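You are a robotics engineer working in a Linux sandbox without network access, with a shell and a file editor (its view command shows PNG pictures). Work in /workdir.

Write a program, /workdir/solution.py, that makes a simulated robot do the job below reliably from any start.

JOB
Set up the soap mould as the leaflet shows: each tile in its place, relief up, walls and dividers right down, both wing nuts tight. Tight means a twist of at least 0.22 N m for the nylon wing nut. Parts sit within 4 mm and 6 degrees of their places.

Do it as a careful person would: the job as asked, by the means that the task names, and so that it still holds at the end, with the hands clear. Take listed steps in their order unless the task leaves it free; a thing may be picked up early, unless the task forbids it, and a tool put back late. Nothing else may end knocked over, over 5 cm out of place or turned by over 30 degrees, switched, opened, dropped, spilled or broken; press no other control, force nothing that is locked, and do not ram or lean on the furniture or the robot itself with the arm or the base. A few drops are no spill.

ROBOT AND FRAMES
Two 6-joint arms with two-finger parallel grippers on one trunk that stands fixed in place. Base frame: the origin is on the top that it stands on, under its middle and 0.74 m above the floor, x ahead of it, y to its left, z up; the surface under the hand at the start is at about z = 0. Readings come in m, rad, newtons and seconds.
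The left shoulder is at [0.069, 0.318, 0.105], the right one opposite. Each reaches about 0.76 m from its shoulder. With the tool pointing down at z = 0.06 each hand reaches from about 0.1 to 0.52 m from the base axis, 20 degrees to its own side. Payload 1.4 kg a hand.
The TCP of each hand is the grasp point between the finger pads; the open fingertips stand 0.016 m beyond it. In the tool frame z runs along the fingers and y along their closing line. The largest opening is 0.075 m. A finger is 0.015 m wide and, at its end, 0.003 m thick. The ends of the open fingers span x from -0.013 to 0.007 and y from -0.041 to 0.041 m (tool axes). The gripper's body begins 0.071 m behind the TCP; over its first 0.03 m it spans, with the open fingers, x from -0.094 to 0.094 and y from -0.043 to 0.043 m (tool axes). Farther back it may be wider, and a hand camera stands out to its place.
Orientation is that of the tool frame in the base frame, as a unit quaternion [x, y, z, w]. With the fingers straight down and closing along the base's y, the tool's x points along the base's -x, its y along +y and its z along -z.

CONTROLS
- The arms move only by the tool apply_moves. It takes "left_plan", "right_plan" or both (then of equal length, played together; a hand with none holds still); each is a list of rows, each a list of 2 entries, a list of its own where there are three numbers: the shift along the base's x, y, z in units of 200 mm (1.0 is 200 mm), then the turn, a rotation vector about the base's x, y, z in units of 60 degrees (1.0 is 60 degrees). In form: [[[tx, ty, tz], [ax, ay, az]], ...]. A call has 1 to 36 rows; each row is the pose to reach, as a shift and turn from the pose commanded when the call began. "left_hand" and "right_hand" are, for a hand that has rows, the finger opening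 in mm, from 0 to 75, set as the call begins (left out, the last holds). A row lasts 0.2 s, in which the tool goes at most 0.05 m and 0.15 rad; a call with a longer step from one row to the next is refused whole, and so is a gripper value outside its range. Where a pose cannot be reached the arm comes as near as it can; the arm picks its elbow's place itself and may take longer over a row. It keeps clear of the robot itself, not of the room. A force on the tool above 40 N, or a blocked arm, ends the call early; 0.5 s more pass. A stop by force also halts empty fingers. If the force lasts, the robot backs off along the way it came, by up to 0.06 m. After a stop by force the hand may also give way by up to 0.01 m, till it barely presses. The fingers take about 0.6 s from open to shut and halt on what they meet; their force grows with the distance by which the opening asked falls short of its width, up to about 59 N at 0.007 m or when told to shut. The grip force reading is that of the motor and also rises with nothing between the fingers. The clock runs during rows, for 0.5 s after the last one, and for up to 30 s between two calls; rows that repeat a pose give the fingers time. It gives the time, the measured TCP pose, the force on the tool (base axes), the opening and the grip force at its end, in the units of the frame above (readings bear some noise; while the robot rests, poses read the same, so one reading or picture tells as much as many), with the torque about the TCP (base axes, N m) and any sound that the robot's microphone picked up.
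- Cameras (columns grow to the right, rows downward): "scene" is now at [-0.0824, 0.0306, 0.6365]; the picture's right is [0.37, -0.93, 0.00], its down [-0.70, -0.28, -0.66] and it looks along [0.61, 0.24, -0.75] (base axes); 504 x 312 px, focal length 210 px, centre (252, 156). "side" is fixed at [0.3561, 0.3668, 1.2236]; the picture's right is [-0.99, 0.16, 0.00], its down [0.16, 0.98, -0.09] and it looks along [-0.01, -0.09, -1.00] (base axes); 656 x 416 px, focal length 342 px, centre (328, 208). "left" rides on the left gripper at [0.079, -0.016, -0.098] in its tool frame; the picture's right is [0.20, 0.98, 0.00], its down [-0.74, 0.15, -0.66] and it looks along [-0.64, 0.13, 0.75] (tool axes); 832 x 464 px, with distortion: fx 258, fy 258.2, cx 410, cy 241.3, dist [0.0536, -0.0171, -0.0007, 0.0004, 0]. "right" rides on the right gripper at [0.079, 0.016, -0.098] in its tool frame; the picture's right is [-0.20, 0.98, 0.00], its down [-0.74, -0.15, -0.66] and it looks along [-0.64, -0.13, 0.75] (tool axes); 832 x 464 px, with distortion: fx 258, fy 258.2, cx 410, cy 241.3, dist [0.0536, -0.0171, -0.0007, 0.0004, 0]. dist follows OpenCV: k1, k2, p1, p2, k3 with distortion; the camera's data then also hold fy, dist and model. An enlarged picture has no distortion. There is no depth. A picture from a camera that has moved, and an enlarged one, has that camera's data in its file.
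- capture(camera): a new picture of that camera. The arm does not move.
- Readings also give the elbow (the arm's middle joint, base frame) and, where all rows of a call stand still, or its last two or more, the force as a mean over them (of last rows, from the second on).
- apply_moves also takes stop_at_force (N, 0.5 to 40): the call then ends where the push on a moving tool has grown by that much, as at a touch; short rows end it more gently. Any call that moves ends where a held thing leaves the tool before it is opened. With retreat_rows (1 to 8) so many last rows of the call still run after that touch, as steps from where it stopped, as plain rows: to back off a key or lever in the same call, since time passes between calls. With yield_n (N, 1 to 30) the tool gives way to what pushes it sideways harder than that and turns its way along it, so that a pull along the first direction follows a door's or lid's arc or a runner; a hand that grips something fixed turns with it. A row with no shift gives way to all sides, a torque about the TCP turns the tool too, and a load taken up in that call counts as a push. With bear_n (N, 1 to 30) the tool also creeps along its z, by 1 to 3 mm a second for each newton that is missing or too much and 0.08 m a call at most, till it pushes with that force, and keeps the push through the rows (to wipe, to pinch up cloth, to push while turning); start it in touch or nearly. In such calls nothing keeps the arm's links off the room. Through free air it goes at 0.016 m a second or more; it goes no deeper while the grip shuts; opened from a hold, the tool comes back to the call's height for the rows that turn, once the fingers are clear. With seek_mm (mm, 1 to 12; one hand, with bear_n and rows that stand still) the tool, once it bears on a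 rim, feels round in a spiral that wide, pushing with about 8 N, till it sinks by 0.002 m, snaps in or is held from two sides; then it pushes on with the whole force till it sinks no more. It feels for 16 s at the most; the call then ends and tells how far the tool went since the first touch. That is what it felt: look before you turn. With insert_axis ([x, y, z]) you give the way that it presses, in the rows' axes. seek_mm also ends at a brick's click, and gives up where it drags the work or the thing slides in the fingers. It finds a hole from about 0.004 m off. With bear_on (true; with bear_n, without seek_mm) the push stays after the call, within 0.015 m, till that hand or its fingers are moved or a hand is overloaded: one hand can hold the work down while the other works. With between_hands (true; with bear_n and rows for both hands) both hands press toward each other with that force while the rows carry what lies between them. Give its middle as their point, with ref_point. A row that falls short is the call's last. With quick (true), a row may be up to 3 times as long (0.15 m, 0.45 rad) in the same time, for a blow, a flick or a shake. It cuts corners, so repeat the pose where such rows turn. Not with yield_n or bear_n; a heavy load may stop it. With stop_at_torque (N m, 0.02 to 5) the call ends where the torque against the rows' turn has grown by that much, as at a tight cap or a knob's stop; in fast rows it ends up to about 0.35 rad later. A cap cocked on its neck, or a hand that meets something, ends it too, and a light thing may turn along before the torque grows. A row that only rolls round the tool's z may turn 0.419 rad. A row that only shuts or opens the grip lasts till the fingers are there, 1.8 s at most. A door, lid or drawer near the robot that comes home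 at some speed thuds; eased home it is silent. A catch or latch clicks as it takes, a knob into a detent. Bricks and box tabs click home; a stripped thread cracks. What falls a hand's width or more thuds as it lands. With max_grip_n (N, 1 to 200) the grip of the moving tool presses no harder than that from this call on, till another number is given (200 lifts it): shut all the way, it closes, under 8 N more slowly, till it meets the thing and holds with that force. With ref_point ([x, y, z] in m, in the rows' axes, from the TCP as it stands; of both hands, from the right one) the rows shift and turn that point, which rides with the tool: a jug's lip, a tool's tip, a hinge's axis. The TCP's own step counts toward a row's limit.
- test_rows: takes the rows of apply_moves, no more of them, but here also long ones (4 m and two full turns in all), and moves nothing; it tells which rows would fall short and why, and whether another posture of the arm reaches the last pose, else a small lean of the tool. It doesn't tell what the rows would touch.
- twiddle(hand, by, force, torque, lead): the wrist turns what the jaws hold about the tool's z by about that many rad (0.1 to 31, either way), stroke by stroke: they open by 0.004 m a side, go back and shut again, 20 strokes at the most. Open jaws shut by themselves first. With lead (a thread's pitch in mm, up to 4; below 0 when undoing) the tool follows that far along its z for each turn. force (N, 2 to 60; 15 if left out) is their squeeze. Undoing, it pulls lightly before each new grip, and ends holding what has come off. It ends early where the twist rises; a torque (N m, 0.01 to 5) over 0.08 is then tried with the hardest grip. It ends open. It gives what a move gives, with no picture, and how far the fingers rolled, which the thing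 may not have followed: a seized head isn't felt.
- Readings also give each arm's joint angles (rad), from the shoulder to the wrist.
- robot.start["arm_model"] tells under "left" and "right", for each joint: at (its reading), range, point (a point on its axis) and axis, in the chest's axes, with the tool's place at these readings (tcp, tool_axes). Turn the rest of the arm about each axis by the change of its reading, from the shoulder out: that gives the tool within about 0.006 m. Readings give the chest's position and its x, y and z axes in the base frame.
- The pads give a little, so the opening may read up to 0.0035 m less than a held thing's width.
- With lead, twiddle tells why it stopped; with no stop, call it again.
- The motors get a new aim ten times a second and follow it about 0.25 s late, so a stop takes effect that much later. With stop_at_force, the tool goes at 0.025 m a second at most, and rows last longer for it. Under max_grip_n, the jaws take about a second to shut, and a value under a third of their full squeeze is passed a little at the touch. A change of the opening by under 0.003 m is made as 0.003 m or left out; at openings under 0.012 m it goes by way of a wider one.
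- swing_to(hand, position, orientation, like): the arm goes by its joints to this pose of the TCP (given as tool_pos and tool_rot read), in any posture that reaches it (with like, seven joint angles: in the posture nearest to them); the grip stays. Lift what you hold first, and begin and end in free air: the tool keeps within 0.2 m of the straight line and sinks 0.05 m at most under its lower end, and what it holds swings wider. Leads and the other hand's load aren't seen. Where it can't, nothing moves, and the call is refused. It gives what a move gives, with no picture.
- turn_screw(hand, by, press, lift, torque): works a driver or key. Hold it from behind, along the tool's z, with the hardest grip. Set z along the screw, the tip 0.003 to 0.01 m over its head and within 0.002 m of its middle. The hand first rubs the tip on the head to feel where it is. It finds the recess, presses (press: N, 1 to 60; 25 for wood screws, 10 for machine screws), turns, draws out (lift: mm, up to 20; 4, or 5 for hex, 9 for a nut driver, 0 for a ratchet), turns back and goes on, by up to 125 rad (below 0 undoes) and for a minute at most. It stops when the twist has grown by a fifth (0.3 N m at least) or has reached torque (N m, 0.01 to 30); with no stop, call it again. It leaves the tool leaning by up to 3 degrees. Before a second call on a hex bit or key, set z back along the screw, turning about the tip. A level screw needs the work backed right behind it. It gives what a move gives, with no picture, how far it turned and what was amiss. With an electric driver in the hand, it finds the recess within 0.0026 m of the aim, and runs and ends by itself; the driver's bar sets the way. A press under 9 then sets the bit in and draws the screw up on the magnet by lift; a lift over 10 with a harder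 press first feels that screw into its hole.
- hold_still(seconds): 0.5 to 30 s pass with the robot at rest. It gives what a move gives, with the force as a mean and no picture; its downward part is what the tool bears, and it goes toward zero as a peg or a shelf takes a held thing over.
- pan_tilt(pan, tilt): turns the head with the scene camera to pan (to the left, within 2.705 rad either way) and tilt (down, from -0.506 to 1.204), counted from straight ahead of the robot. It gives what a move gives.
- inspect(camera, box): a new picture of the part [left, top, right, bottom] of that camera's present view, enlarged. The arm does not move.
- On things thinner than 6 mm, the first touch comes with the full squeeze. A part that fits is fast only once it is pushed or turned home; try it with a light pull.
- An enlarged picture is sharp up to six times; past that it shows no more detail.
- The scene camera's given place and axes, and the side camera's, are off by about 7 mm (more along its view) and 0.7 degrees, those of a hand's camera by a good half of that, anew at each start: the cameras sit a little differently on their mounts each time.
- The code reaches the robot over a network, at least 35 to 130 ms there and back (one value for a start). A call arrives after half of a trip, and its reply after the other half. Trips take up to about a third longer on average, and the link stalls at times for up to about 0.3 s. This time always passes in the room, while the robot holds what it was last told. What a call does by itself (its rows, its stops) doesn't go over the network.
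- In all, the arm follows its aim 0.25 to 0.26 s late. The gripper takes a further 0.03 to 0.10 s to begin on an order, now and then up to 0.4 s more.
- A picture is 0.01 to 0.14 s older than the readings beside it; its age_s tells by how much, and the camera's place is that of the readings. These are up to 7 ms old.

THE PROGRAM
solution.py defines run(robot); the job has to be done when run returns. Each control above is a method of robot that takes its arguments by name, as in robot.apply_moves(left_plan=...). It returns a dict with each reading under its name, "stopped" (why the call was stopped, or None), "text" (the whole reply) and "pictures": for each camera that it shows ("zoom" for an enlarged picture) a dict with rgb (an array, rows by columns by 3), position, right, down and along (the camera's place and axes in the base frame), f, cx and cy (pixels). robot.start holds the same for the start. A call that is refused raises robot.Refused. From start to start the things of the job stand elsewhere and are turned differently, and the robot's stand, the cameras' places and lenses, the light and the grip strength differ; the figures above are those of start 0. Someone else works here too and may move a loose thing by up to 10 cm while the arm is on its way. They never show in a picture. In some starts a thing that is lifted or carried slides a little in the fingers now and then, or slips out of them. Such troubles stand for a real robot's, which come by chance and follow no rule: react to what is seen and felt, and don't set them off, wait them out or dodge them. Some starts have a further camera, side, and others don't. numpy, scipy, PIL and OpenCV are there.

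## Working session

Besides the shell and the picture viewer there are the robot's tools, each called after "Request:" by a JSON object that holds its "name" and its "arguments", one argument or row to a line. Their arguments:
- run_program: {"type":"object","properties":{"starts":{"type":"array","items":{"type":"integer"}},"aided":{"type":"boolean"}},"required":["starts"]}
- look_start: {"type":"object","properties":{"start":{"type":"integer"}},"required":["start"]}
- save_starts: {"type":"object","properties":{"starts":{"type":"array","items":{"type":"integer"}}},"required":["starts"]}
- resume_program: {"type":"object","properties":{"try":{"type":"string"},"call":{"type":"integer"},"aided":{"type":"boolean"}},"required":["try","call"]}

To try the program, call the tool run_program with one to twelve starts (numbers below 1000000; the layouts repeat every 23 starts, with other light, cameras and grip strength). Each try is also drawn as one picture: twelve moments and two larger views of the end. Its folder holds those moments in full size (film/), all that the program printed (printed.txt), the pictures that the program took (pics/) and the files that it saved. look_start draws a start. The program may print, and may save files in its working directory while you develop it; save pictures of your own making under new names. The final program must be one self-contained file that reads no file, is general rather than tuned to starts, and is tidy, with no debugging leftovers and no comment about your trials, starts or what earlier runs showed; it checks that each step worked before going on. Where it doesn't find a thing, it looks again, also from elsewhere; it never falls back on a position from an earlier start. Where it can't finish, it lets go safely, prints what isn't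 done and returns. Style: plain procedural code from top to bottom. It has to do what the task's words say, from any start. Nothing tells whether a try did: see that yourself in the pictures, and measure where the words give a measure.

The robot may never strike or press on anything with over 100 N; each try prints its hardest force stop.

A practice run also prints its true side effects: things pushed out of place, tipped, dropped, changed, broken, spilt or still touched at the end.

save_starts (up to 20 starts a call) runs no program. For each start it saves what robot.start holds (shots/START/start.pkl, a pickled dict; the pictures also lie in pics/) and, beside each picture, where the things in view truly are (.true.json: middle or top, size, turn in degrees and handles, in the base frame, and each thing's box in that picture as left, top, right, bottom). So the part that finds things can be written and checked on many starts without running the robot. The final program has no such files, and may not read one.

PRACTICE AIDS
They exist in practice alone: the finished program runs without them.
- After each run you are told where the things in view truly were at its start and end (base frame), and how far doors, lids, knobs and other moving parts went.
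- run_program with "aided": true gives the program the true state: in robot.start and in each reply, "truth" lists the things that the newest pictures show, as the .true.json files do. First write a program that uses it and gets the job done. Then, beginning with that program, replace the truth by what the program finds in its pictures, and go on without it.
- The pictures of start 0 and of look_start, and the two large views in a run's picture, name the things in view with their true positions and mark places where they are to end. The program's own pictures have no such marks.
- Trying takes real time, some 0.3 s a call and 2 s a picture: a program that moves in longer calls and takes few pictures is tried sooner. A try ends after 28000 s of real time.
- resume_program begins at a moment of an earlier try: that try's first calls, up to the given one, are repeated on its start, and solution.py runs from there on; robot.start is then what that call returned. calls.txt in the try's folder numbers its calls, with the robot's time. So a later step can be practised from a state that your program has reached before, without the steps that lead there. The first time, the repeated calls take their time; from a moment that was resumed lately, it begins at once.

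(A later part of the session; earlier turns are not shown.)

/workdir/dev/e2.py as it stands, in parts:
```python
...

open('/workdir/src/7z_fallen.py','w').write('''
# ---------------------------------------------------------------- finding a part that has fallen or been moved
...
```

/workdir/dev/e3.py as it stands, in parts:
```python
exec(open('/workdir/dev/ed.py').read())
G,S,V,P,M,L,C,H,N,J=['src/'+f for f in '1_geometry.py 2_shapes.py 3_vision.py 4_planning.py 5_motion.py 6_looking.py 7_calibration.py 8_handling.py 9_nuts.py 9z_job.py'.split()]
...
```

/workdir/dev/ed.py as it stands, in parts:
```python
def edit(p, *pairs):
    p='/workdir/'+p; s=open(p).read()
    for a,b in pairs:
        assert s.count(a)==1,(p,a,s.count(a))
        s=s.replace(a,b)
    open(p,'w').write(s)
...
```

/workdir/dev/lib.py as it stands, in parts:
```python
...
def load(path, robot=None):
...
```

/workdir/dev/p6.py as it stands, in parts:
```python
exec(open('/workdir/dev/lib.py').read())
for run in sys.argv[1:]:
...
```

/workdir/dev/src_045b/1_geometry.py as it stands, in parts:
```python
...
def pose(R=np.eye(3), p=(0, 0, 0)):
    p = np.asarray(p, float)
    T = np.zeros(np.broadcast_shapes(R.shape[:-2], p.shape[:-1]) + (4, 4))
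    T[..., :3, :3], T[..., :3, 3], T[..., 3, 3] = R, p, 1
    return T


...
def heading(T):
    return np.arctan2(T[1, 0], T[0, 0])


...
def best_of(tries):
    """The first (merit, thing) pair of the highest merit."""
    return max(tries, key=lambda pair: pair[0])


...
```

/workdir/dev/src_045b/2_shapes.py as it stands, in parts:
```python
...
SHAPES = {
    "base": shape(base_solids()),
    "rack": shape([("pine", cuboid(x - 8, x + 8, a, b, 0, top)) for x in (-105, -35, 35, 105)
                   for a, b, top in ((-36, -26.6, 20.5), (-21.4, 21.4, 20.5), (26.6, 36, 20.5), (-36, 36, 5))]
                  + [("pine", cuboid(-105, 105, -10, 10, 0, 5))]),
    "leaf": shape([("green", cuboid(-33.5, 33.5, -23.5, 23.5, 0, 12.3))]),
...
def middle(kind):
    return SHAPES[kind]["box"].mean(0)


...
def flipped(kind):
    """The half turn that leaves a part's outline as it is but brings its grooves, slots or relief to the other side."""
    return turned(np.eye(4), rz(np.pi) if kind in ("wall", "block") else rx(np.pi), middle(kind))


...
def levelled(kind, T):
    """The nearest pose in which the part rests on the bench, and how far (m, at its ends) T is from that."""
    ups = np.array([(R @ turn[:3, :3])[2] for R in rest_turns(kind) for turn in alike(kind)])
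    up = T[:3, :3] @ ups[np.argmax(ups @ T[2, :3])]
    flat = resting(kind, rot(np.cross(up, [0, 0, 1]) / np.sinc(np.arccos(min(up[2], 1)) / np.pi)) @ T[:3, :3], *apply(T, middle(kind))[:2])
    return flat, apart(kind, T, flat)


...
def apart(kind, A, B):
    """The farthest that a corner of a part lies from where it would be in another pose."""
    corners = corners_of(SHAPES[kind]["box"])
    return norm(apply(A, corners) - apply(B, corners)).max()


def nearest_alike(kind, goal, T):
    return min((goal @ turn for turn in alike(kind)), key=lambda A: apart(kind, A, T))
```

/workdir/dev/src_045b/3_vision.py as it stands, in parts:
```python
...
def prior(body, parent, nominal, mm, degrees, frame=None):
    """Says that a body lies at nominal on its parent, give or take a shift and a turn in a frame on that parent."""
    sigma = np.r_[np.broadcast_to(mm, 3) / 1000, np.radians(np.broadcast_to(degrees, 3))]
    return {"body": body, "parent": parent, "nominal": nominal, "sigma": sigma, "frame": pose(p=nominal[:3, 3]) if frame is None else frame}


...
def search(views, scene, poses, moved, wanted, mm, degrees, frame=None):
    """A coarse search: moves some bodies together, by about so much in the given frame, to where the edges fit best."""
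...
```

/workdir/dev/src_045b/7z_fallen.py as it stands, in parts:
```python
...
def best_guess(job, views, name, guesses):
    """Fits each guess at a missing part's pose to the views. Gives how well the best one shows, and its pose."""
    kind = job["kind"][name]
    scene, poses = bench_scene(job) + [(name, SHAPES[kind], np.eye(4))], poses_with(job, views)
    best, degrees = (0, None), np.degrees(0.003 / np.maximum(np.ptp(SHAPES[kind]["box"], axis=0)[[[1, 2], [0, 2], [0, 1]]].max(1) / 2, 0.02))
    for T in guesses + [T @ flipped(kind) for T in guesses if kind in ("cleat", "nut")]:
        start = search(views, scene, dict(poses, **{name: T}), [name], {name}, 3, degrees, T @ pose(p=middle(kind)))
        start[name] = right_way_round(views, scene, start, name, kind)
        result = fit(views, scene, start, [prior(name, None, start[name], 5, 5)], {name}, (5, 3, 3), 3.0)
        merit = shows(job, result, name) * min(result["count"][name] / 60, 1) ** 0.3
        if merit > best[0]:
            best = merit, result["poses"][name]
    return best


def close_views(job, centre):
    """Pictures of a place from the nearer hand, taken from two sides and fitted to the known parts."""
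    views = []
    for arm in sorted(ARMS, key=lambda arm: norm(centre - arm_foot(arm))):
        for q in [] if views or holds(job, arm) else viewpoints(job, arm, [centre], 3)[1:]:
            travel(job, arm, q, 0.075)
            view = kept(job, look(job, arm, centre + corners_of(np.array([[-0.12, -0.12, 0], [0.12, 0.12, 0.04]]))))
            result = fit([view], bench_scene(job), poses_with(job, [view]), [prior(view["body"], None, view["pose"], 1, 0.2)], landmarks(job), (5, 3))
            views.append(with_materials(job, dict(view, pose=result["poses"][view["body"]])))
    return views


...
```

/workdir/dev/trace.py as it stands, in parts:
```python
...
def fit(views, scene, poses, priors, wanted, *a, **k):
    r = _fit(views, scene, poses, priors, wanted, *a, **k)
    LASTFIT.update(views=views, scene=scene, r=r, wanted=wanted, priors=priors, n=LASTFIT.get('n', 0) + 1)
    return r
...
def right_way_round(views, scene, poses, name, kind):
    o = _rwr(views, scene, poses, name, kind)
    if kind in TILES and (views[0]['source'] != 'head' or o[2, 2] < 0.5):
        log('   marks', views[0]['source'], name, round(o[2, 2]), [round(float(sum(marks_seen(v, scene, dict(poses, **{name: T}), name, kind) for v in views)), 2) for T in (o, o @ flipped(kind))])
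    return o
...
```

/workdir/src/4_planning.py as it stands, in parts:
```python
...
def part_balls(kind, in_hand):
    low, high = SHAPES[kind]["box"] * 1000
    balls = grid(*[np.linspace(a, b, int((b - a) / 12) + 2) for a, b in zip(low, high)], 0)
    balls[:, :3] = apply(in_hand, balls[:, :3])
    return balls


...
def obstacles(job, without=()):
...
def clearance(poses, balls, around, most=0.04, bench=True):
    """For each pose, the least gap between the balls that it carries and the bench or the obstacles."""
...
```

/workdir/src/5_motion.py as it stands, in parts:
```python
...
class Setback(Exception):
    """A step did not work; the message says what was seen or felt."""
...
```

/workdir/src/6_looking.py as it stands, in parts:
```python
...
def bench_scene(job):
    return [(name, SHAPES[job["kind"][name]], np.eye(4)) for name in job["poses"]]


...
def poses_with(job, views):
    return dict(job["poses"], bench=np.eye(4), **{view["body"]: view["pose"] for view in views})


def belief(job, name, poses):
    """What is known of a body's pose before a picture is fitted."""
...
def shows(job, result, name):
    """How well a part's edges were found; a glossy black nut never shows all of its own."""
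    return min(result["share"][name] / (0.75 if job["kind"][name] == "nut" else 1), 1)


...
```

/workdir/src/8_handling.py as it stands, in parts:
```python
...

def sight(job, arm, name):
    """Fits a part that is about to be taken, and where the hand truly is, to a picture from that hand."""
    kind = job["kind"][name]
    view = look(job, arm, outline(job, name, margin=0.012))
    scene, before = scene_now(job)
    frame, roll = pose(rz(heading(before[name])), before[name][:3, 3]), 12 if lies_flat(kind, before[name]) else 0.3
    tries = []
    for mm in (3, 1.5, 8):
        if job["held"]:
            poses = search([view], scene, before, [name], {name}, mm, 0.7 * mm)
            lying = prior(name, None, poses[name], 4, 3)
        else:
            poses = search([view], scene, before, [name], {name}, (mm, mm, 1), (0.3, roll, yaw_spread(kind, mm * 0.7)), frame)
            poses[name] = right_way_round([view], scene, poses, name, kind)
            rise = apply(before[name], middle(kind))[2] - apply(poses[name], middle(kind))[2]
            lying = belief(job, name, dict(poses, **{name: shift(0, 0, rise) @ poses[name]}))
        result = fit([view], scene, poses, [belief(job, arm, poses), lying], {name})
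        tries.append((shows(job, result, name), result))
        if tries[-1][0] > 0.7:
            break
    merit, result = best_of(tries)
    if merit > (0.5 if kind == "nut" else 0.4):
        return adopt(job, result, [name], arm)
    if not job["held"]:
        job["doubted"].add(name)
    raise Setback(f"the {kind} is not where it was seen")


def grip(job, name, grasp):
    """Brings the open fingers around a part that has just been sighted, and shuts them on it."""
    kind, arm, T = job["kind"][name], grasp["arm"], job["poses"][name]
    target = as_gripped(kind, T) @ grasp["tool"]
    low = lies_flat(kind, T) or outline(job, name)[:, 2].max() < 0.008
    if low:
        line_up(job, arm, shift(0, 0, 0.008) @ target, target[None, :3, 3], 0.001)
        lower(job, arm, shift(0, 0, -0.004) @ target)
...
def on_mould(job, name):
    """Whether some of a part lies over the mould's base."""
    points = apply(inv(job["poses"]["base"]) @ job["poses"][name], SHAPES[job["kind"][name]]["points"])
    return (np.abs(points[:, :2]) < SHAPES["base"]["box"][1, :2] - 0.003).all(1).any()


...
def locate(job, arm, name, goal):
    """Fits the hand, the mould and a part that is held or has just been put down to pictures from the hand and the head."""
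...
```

View /workdir/dev/a.png

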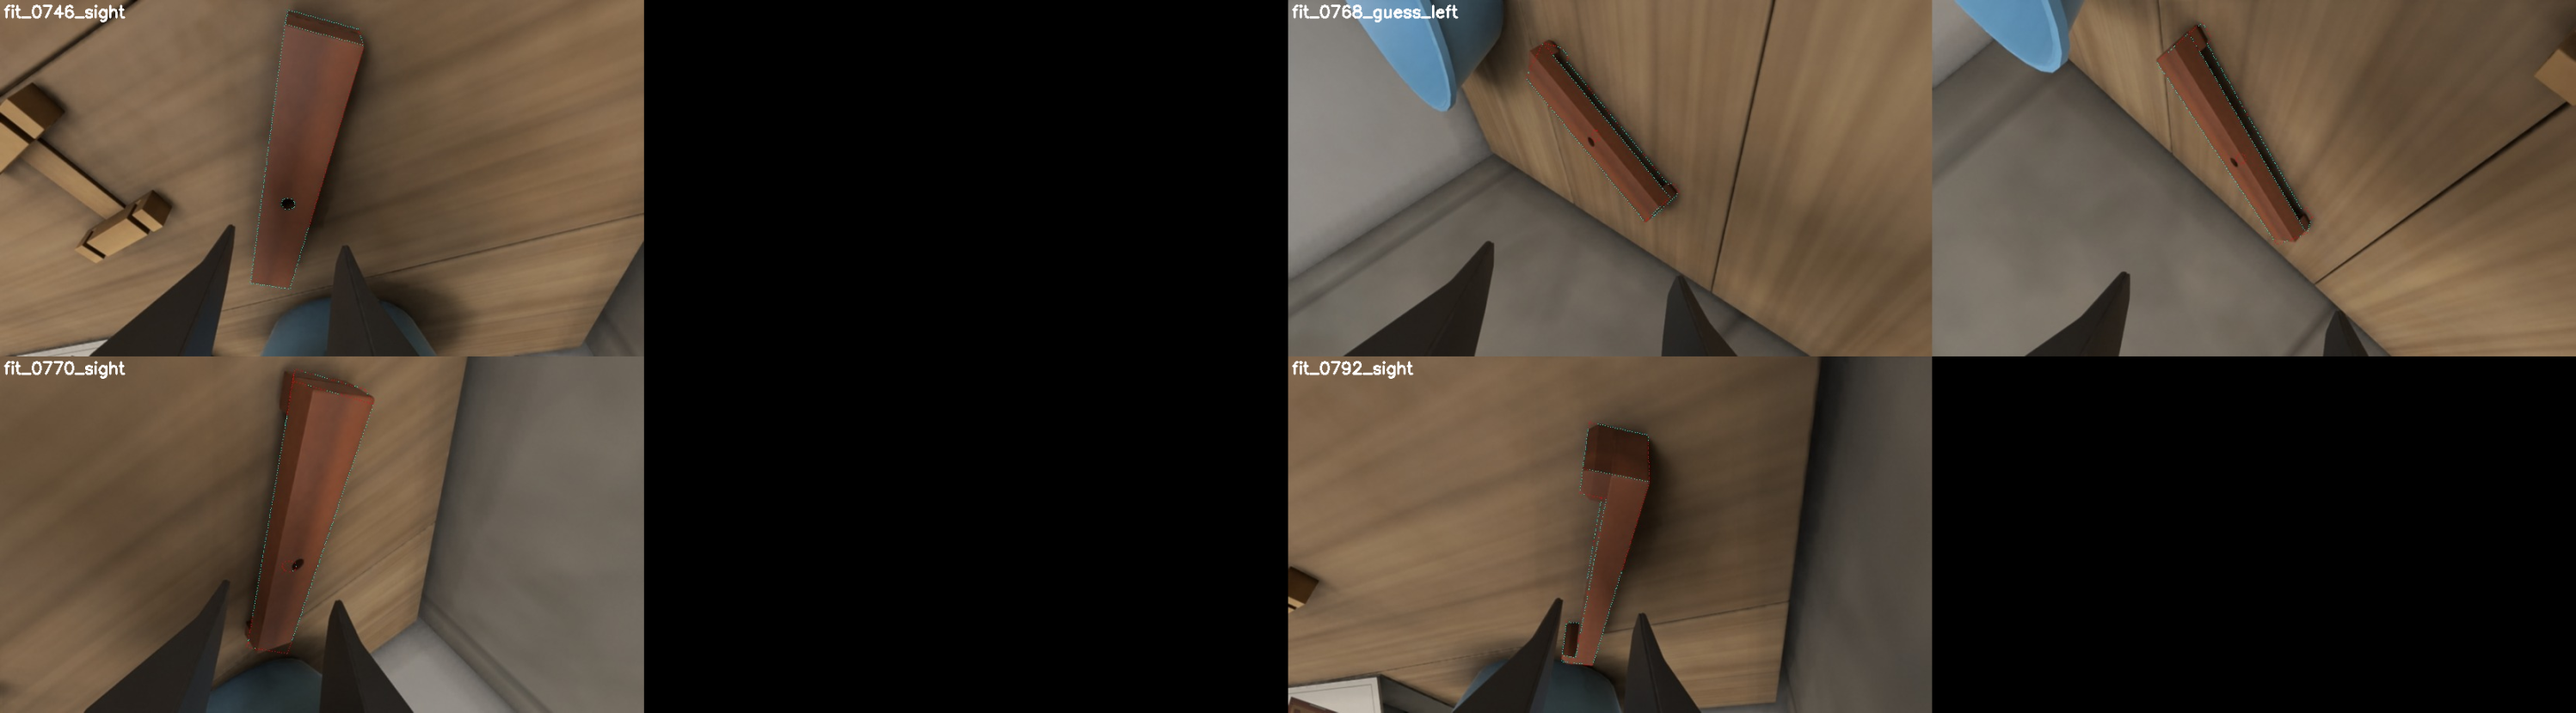

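```bash
cd /workdir; cp -r src dev/src_050; cat > /tmp/e.py <<'EOF'
exec(open('/workdir/dev/ed.py').read())
edit('/workdir/src/8_handling.py',
('''    if not job["held"]:
        job["doubted"].add(name)
    raise Setback(f"the {kind} is not where it was seen")''','''    raise Setback(f"the {kind} is not where it was seen")'''),
('''    sight(job, arm, name)
    if apart(kind, planned, job["poses"][name]) > 0.008:
        return False
    job["doubted"].add(name)
    grip(job, name, grasp)
    job["doubted"].remove(name)
''','''    job["doubted"].add(name)
    if on_mould(job, name):
        locate(job, arm, name, planned)
    else:
        sight(job, arm, name)
    if apart(kind, planned, job["poses"][name]) < 0.008:
        grip(job, name, grasp)
    job["doubted"].remove(name)
    if not job["held"]:
        return False
'''))
edit('/workdir/src/7z_fallen.py',
('''    """Fits each guess at a missing part's pose to the views. Gives how well the best one shows, and its pose."""
    kind = job["kind"][name]
    scene, poses = bench_scene(job) + [(name, SHAPES[kind], np.eye(4))], poses_with(job, views)
    best, degrees = (0, None), np.degrees(0.003 / np.maximum(np.ptp(SHAPES[kind]["box"], axis=0)[[[1, 2], [0, 2], [0, 1]]].max(1) / 2, 0.02))
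    for T in guesses + [T @ flipped(kind) for T in guesses if kind in ("cleat", "nut")]:
        start = search(views, scene, dict(poses, **{name: T}), [name], {name}, 3, degrees, T @ pose(p=middle(kind)))
        start[name] = right_way_round(views, scene, start, name, kind)
        result = fit(views, scene, start, [prior(name, None, start[name], 5, 5)], {name}, (5, 3, 3), 3.0)
        merit = shows(job, result, name) * min(result["count"][name] / 60, 1) ** 0.3
        if merit > best[0]:
            best = merit, result["poses"][name]
    return best
''','''    """Fits each guess at a missing part's pose to the views. Gives how well the best one shows, and its pose.

    A part with nothing to lean on most likely lies level."""
    kind, around, tries = job["kind"][name], obstacles(job), [(0, None)]
    scene, poses = bench_scene(job) + [(name, SHAPES[kind], np.eye(4))], poses_with(job, views)
    radii = np.ptp(SHAPES[kind]["box"], axis=0)[[[1, 2], [0, 2], [0, 1]]].max(1) / 2
    degrees = np.degrees(0.003 / np.maximum(radii, 0.02))
    for T in guesses + [T @ flipped(kind) for T in guesses if kind in ("cleat", "nut")]:
        alone = clearance(T[None], part_balls(kind, pose()), around, bench=False)[0] > 0.004
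        for level in {False, alone}:
            spread = ((3, 3, 0), (0, 0, degrees.min())) if level else (3, degrees, T @ pose(p=middle(kind)))
            start = search(views, scene, dict(poses, **{name: levelled(kind, T)[0] if level else T}), [name], {name}, *spread)
            start[name] = right_way_round(views, scene, start, name, kind)
            result = fit(views, scene, start, [belief(job, name, start) if level else prior(name, None, start[name], 5, 5)], {name}, (5, 3, 3), 3.0)
            likely = 0.8 if alone and levelled(kind, result["poses"][name])[1] > 0.004 else 1
            tries.append((likely * shows(job, result, name) * min(result["count"][name] / 60, 1) ** 0.3, result["poses"][name]))
    return best_of(tries)
'''))
EOF
python /tmp/e.py; ls runs/049_start101/state_* | tr '\n' ' '; grep -E '^(76[3-9]|77[0-1]|78[5-9]|790) ' runs/049_start101/calls.txt; cat dev/trace.py
```

```text
runs/049_start101/state_0386.pkl runs/049_start101/state_0416.pkl runs/049_start101/state_0428.pkl runs/049_start101/state_0434.pkl runs/049_start101/state_0465.pkl runs/049_start101/state_0467.pkl runs/049_start101/state_0469.pkl runs/049_start101/state_0471.pkl runs/049_start101/state_0473.pkl runs/049_start101/state_0475.pkl runs/049_start101/state_0477.pkl runs/049_start101/state_0511.pkl runs/049_start101/state_0543.pkl runs/049_start101/state_0555.pkl runs/049_start101/state_0562.pkl runs/049_start101/state_0579.pkl runs/049_start101/state_0598.pkl runs/049_start101/state_0622.pkl runs/049_start101/state_0661.pkl runs/049_start101/state_0692.pkl runs/049_start101/state_0724.pkl runs/049_start101/state_0744.pkl runs/049_start101/state_0751.pkl runs/049_start101/state_0768.pkl runs/049_start101/state_0773.pkl runs/049_start101/state_0790.pkl runs/049_start101/state_0810.pkl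 runs/049_start101/state_0824.pkl runs/049_start101/state_0862.pkl runs/049_start101/state_1003.pkl runs/049_start101/state_1024.pkl runs/049_start101/state_1046.pkl runs/049_start101/state_1240.pkl 763 1118.0 s inspect
764 1118.1 s inspect
765 1125.4 s apply_moves
766 1125.5 s inspect
767 1128.4 s apply_moves
768 1128.5 s inspect
769 1137.5 s apply_moves
770 1137.6 s inspect
771 1139.5 s apply_moves
785 1152.9 s inspect
786 1153.0 s inspect
787 1160.7 s apply_moves
788 1160.8 s inspect
789 1165.5 s apply_moves
790 1165.6 s inspect

# ================= dev only
import re, pickle, time, json, os, traceback
np.set_printoptions(precision=1, suppress=True, linewidth=220)
LOG = open('trace.txt', 'w', buffering=1)
CALLS = [0]; SEEN = {}
class Proxy:
    def __init__(s, r): s.r = r; s.start = r.start; s.Refused = r.Refused
    def __getattr__(s, n):
        f = getattr(s.r, n)
        def g(*a, **k):
            CALLS[0] += 1
            out = f(*a, **k)
            if out.get('stopped'): log('   STOPPED', n, out['stopped'])
            if n not in ('inspect', 'capture'):
                for l in out.get('text', '').split('\n'):
                    key = re.sub(r'[-0-9.]+', '#', l)
                    if l.split(':')[0] not in s.start and 'mean force' not in l and 'joints allow' not in l and 'stopped in row' not in l and SEEN.setdefault(key, 0) < (50 if re.search('sound|heard|click|thud|crack', l) else 2):
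                        SEEN[key] += 1; log('   TEXT', n, l)
            return out
        return g
def log(*a): print(re.sub(r'\[ ', '[', re.sub(r'(?<![0-9])-0\.(?![0-9])', '0.', re.sub(' +', ' ', ' '.join(map(str, (CALLS[0],) + a))))), file=LOG)
def mmdeg(d): return np.r_[d[:3] * 1e3, np.degrees(d[3:])]
def draw(view, scene, poses, wanted, spacing=3.0):
    im = np.clip(view['rgb'], 0, 255).astype(np.uint8).copy()
    e = visible_edges(view, scene, poses, set(wanted), spacing)
    if len(e['uv']):
        e['at'], e['quality'] = edge_candidates(view, e, 3)
        gap, w, _ = edge_residuals(view, e, poses, [], 2.5)
        for p, g, ww in zip(e['uv'], gap, w):
            im[int(round(p[1])), int(round(p[0]))] = (0, 255, 255) if ww > 0.1 and abs(g) < 1.3 else (255, 0, 0)
    return im
DEPTH = [0]; LASTFIT = {}
_fit = fit
def fit(views, scene, poses, priors, wanted, *a, **k):
    r = _fit(views, scene, poses, priors, wanted, *a, **k)
    LASTFIT.update(views=views, scene=scene, r=r, wanted=wanted, priors=priors, n=LASTFIT.get('n', 0) + 1)
    return r
def show_fit(tag):
    if 'r' not in LASTFIT: return
    f = LASTFIT; r = f['r']
    ims = [draw(v, f['scene'], r['poses'], f['wanted']) for v in f['views']]
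    h = max(i.shape[0] for i in ims)
    cv2.imwrite(f'fit_{CALLS[0]:04d}_{tag}.jpg', np.hstack([np.pad(i, ((0, h - i.shape[0]), (0, 0), (0, 0))) for i in ims])[..., ::-1], [1, 92])
    out = []
    for p in f['priors']:
        P = r['poses'][p['parent']] if p['parent'] else np.eye(4)
        d = mmdeg(offset(inv(P) @ r['poses'][p['body']], p['nominal']))
        if p is f['priors'][-1] or p is f['priors'][0] or np.abs(d).max() > 2:
            out.append(f"{p['body'].split(' at ')[0]} {r['share'].get(p['body'], total_share(r, f['wanted'])):.2f}/{r['count'].get(p['body'], sum(r['count'].values()))} {d}")
    log('   fit', tag, f"x{f['n']}", ' | '.join(out)); LASTFIT.clear()
def traced(name, after=None, show=False):
    f = globals()[name]
    def g(*a, **k):
        t = time.time()
        if show: LASTFIT.clear()
        try:
            out = f(*a, **k)
        except Setback as e:
            if show: show_fit(name)
            log(name, 'SETBACK', e); raise
        if show: show_fit(name)
        if after: log(name, after(out, *a, **k))
        return out
    globals()[name] = g
def forces(job, arm): return f"F{np.array(job['now'][arm + '_force']).round().astype(int)} lag{(offset(aim(job, arm), tool(job, arm))[:3] * 1e3).round().astype(int)}"
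traced('fingertips_seen', lambda o, *a: None if o is None else o * 1e3, True)
traced('anchored', None, True)
traced('solve_calibration', lambda o, job, c, *a: f"{c} {o} dq{np.degrees(job['calibration'][c])} stand{mmdeg(offset(job['stand'][c], np.eye(4)))} mount{mmdeg(offset(job['mount'][c], job['nominal mount'][c]))}")
traced('map_clutter', lambda o, job, *a: np.array([job['walls'][1][2][1], job['walls'][0][3][1]]) * 1e3)
traced('survey', lambda o, job, names, v: f"{len(v)} views " + ' '.join(f"{n}:{MERIT.get(n, 0):.2f}{np.round(job['poses'][n][:3, 3] * 1e3).astype(int) if n in job['poses'] else None}" for n in names))
MERIT = {}
_spot = spot
def spot(job, v, name, *a, **k):
    o = _spot(job, v, name, *a, **k); MERIT[name] = o[0]; return o
traced('sight', None, True)
traced('locate', None, True)
traced('plan_move', lambda p, *a: p and f"{p['name']} {p['grasp']['arm']} g{p['grasp']['index']} {'seat' if 'seat' in p else 'rough' if 'rough' in p else 'hand' if 'next grasp' in p else 'bench'} cost {p['cost']:.1f} {(p['goal'][:3, 3] * 1e3).astype(int)}")
traced('line_up', lambda o, job, arm, target, *a, **k: f"{mmdeg(offset(tool(job, arm), target))} {forces(job, arm)}")
traced('scrub', lambda o, job, arm, *a: f"z {tool(job, arm)[2, 3] * 1e3:.1f} {forces(job, arm)}")
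traced('lower', lambda o, job, arm, target, *a, **k: f"{mmdeg(offset(tool(job, arm), target))} z {tool(job, arm)[2, 3] * 1e3:.1f} {forces(job, arm)}")
traced('set_jaws', lambda o, job, arm, w, *a, **k: f"{arm} {w * 1e3:.1f} -> {opening(job, arm) * 1e3:.1f} {job['now'][arm + '_finger_force']} at {tool(job, arm)[:3, 3] * 1e3} {forces(job, arm)}")
traced('read_nut', lambda o, job, arm, name: f"{o * 1e3:.1f} yaw {np.degrees(heading(job['poses'][name])) % 180:.0f} rel {(np.degrees(heading(job['poses'][name]) - heading(tool(job, arm))) + 90) % 180 - 90:.0f}", True)
traced('plan_stroke', lambda o, *a: f"{o['arm']} {np.degrees(rotvec(o['lean']))} {np.degrees(o['first']):.0f}")
traced('turn_nut', lambda o, job, st, *a: f"{o} {job['now'][st['arm'] + '_wrist_torque'][2]:.2f} idle {np.median(st['idle']):.2f} left {stroke_yaw(job, st) - st['last']:.2f} of {st['first'] - st['last']:.2f} grip {job['now'][st['arm'] + '_finger_force']} {opening(job, st['arm']) * 1e3:.1f} off {(apply(tool(job, st['arm']), [-0.002, -0.001, 0.016]) - st['centre']) * 1e3} {forces(job, st['arm'])}")
traced('find_group', lambda o, j, v, n: f'{n[0]} {o}', True)
def rel(k, T, goal): return mmdeg(offset(min([inv(goal) @ T @ a for a in alike(k)], key=lambda A: apart(k, A, np.eye(4))), np.eye(4)))
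traced('misfit', lambda o, k, T, goal: f"{k} {np.array(o) * 1e3} {rel(k, T, goal)}")
def save_state(job):
    st = {k: v for k, v in job.items() if k != 'robot'}
    st['now'] = {k: v for k, v in st['now'].items() if k != 'pictures'}
    seats = [s for step in STEPS for _, s in step]
    st['placed'] = {n: [i for i, s in enumerate(seats) if s is t][0] for n, t in job['placed'].items()}
    st['lens'] = {k: dict(v, rgb=np.zeros(v['rgb'].shape[:2] + (0,))) for k, v in job['lens'].items()}
    pickle.dump(st, open(f'state_{CALLS[0]:04d}.pkl', 'wb'))
def load_state(path, robot):
    job = pickle.load(open(path, 'rb')); job['robot'] = robot; job.setdefault('doubted', set()); job.setdefault('tight', set())
    seats = [s for step in STEPS for _, s in step]
    job['placed'] = {n: seats[i] for n, i in job['placed'].items()}
    if 'racks' in job:
        L = [T for k, T in job['racks'] if k == 'long divider'][0]; Sh = [T for k, T in job.pop('racks') if k != 'long divider'][0]
        job['kind']['rack'] = 'rack'; job['poses']['rack'] = pose(rz(heading(L)), apply(L, (0, 0.024 * np.sign((inv(L) @ Sh)[1, 3]), 0)) * [1, 1, 0])
        job.update({'failed': {}, 'setbacks': 0, 'last seen': {}, 'bench colour': {'head': job['bench colour']}, 'doubted': set()})
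    return job
import resource
_next_move, _take_stock, _prepare = next_move, take_stock, prepare
def staged(f):
    def g(job):
        if f is not _prepare: save_state(job)
        log('====', f.__name__, f"t={job['now']['time']:.0f} real={time.time() - T0:.0f} placed={len(job['placed'])} {resource.getrusage(0).ru_maxrss // 1000}MB")
        try:
            return f(job)
        except Setback as e:
            log('!!!!', e); raise
    return g
next_move, take_stock, prepare = map(staged, (next_move, take_stock, prepare))
_route = route
def route(*a):
    o = _route(*a)
    if o[1].min() < min(o[1][0], o[1][-1], 0.012) - 0.004: log('   route lacks', 'least', round(o[1].min() * 1e3), 'ends', (o[1][[0, -1]] * 1e3).round())
    return o
def brief(T): return None if T is None else f"{(T[:3, 3] * 1e3).astype(int)} up{T[2, :3].round(2) * 100} yaw {np.degrees(heading(T)):.0f}"
traced('out_of_place', lambda o, *a: o)
traced('wall_faces', lambda o, *a: np.array(list(o.values())) * 1e3)
traced('push_outward', lambda o, *a: o)
_rwr = right_way_round
def right_way_round(views, scene, poses, name, kind):
    o = _rwr(views, scene, poses, name, kind)
    if kind in TILES and (views[0]['source'] != 'head' or o[2, 2] < 0.5):
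        log('   marks', views[0]['source'], name, round(o[2, 2]), [round(float(sum(marks_seen(v, scene, dict(poses, **{name: T}), name, kind) for v in views)), 2) for T in (o, o @ flipped(kind))])
    return o
_best_guess = best_guess
def best_guess(job, views, name, guesses):
    t = time.time(); o = _best_guess(job, views, name, guesses)
    log('best_guess', name, views[0]['source'], len(guesses), f"{o[0]:.2f}", brief(o[1]), f"{time.time() - t:.0f}s")
    if o[1] is not None:
        scene = bench_scene(job) + [(name, SHAPES[job['kind'][name]], np.eye(4))]
        LASTFIT.update(views=views, scene=scene, r=dict(poses=dict(poses_with(job, views), **{name: o[1]})), wanted={name}, priors=[])
        show_fit('guess_' + views[0]['source'])
    st = {k: v for k, v in job.items() if k not in ('robot', 'now', 'lens', 'placed')}
    pickle.dump((st, [dict(v, maps={}, rgb=v['rgb'].astype(np.uint8)) for v in views], name, guesses), open(f"guess_{CALLS[0]:04d}_{name[:4]}.pkl", 'wb'))
    return o
JOB = {}; _begin = begin
def begin(robot):
    JOB['job'] = _begin(robot); return JOB['job']
_run = run
T0 = time.time()
def run(robot):
    robot = Proxy(robot)
    try:
        if RESUME and robot.start['time'] > 1:
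            def gap(p):
                now = pickle.load(open('/workdir/' + p, 'rb'))['now']
                return abs(now['time'] - robot.start['time']) + 1000 * sum(norm(np.subtract(now[k], robot.start.get(k, now[k]))) for k in ('left_tool_pos', 'right_tool_pos'))
            path = min(RESUME, key=gap)
            CALLS[0] = int(path[-8:-4]); job = JOB['job'] = load_state('/workdir/' + path, robot); log('resumed', path, gap(path))
            EXPERIMENT(job) if 'EXPERIMENT' in globals() else (work(job), finish(job))
        else:
            _run(robot)
    except Exception:
        log(traceback.format_exc()[-500:]); print(traceback.format_exc()[-100:])
    if JOB: save_state(JOB['job'])
    log("end", f"real={time.time() - T0:.0f}")Traceback (most recent call last):
  File "/tmp/e.py", line 2, in <module>
    edit('/workdir/src/8_handling.py',
    ~~~~^^^^^^^^^^^^^^^^^^^^^^^^^^^^^^
    ('''    if not job["held"]:
    ^^^^^^^^^^^^^^^^^^^^^^^^^^^
    ...<17 lines>...
            return False
            ^^^^^^^^^^^^
    '''))
    ^^^^^
  File "<string>", line 2, in edit
FileNotFoundError: [Errno 2] No such file or directory: '/workdir//workdir/src/8_handling.py'
```

```bash
cd /workdir; sed -i "s#edit('/workdir/#edit('#" /tmp/e.py; python /tmp/e.py; ls runs/*/guess_*.pkl | wc -l; cat > dev/g1.py <<'EOF'
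exec(open('/workdir/dev/lib.py').read())
new = best_guess
src = open('/workdir/dev/src_050/7z_fallen.py').read(); exec(src[src.index('def best_guess'):src.index('def close_views')]); old = best_guess
def brief(T): return None if T is None else f"{(T[:3, 3] * 1e3).astype(int)} up{(T[2, :3]*100).round().astype(int)} yaw {np.degrees(heading(T)):.0f}"
for f in sys.argv[1:]:
    job, views, name, guesses = pickle.load(open(f, 'rb')); job['placed'] = {}
    if 'rack' not in job['kind']: continue
    views = [dict(v, rgb=v['rgb'].astype(np.float32)) for v in views]
    t = time.time(); a = old(job, views, name, guesses); t1 = time.time(); b = new(job, views, name, guesses); t2 = time.time()
    print(f[5:], views[0]['source'], f"old {a[0]:.2f} {brief(a[1])} | new {b[0]:.2f} {brief(b[1])} {t1-t:.0f}s {t2-t1:.0f}s", '' if a[1] is None else f"apart {1e3*apart(job['kind'][name], nearest_alike(job['kind'][name], a[1], b[1]), b[1]):.1f}")
EOF
timeout 550 python dev/g1.py $(ls runs/04[4-9]*/guess_*.pkl runs/05*/guess_*.pkl 2>/dev/null | head -70)
```

```text
223
044_start69/guess_0262_flow.pkl head old 0.99 [316 -65   1] up[  0   1 100] yaw 168 | new 0.99 [317 -65   0] up[  0   0 100] yaw 168 1s 1s apart 2.2
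044_start69/guess_0266_flow.pkl right old 0.99 [317 -65   0] up[  0   0 100] yaw 168 | new 0.99 [317 -65   0] up[  0   0 100] yaw 168 1s 1s apart 0.0Traceback (most recent call last):
  File "/workdir/dev/g1.py", line 6, in <module>
    job, views, name, guesses = pickle.load(open(f, 'rb')); job['placed'] = {}
                                            ~~~~^^^^^^^^^
FileNotFoundError: [Errno 2] No such file or directory: 'runs/044_start69/guess_0266_nut'
```

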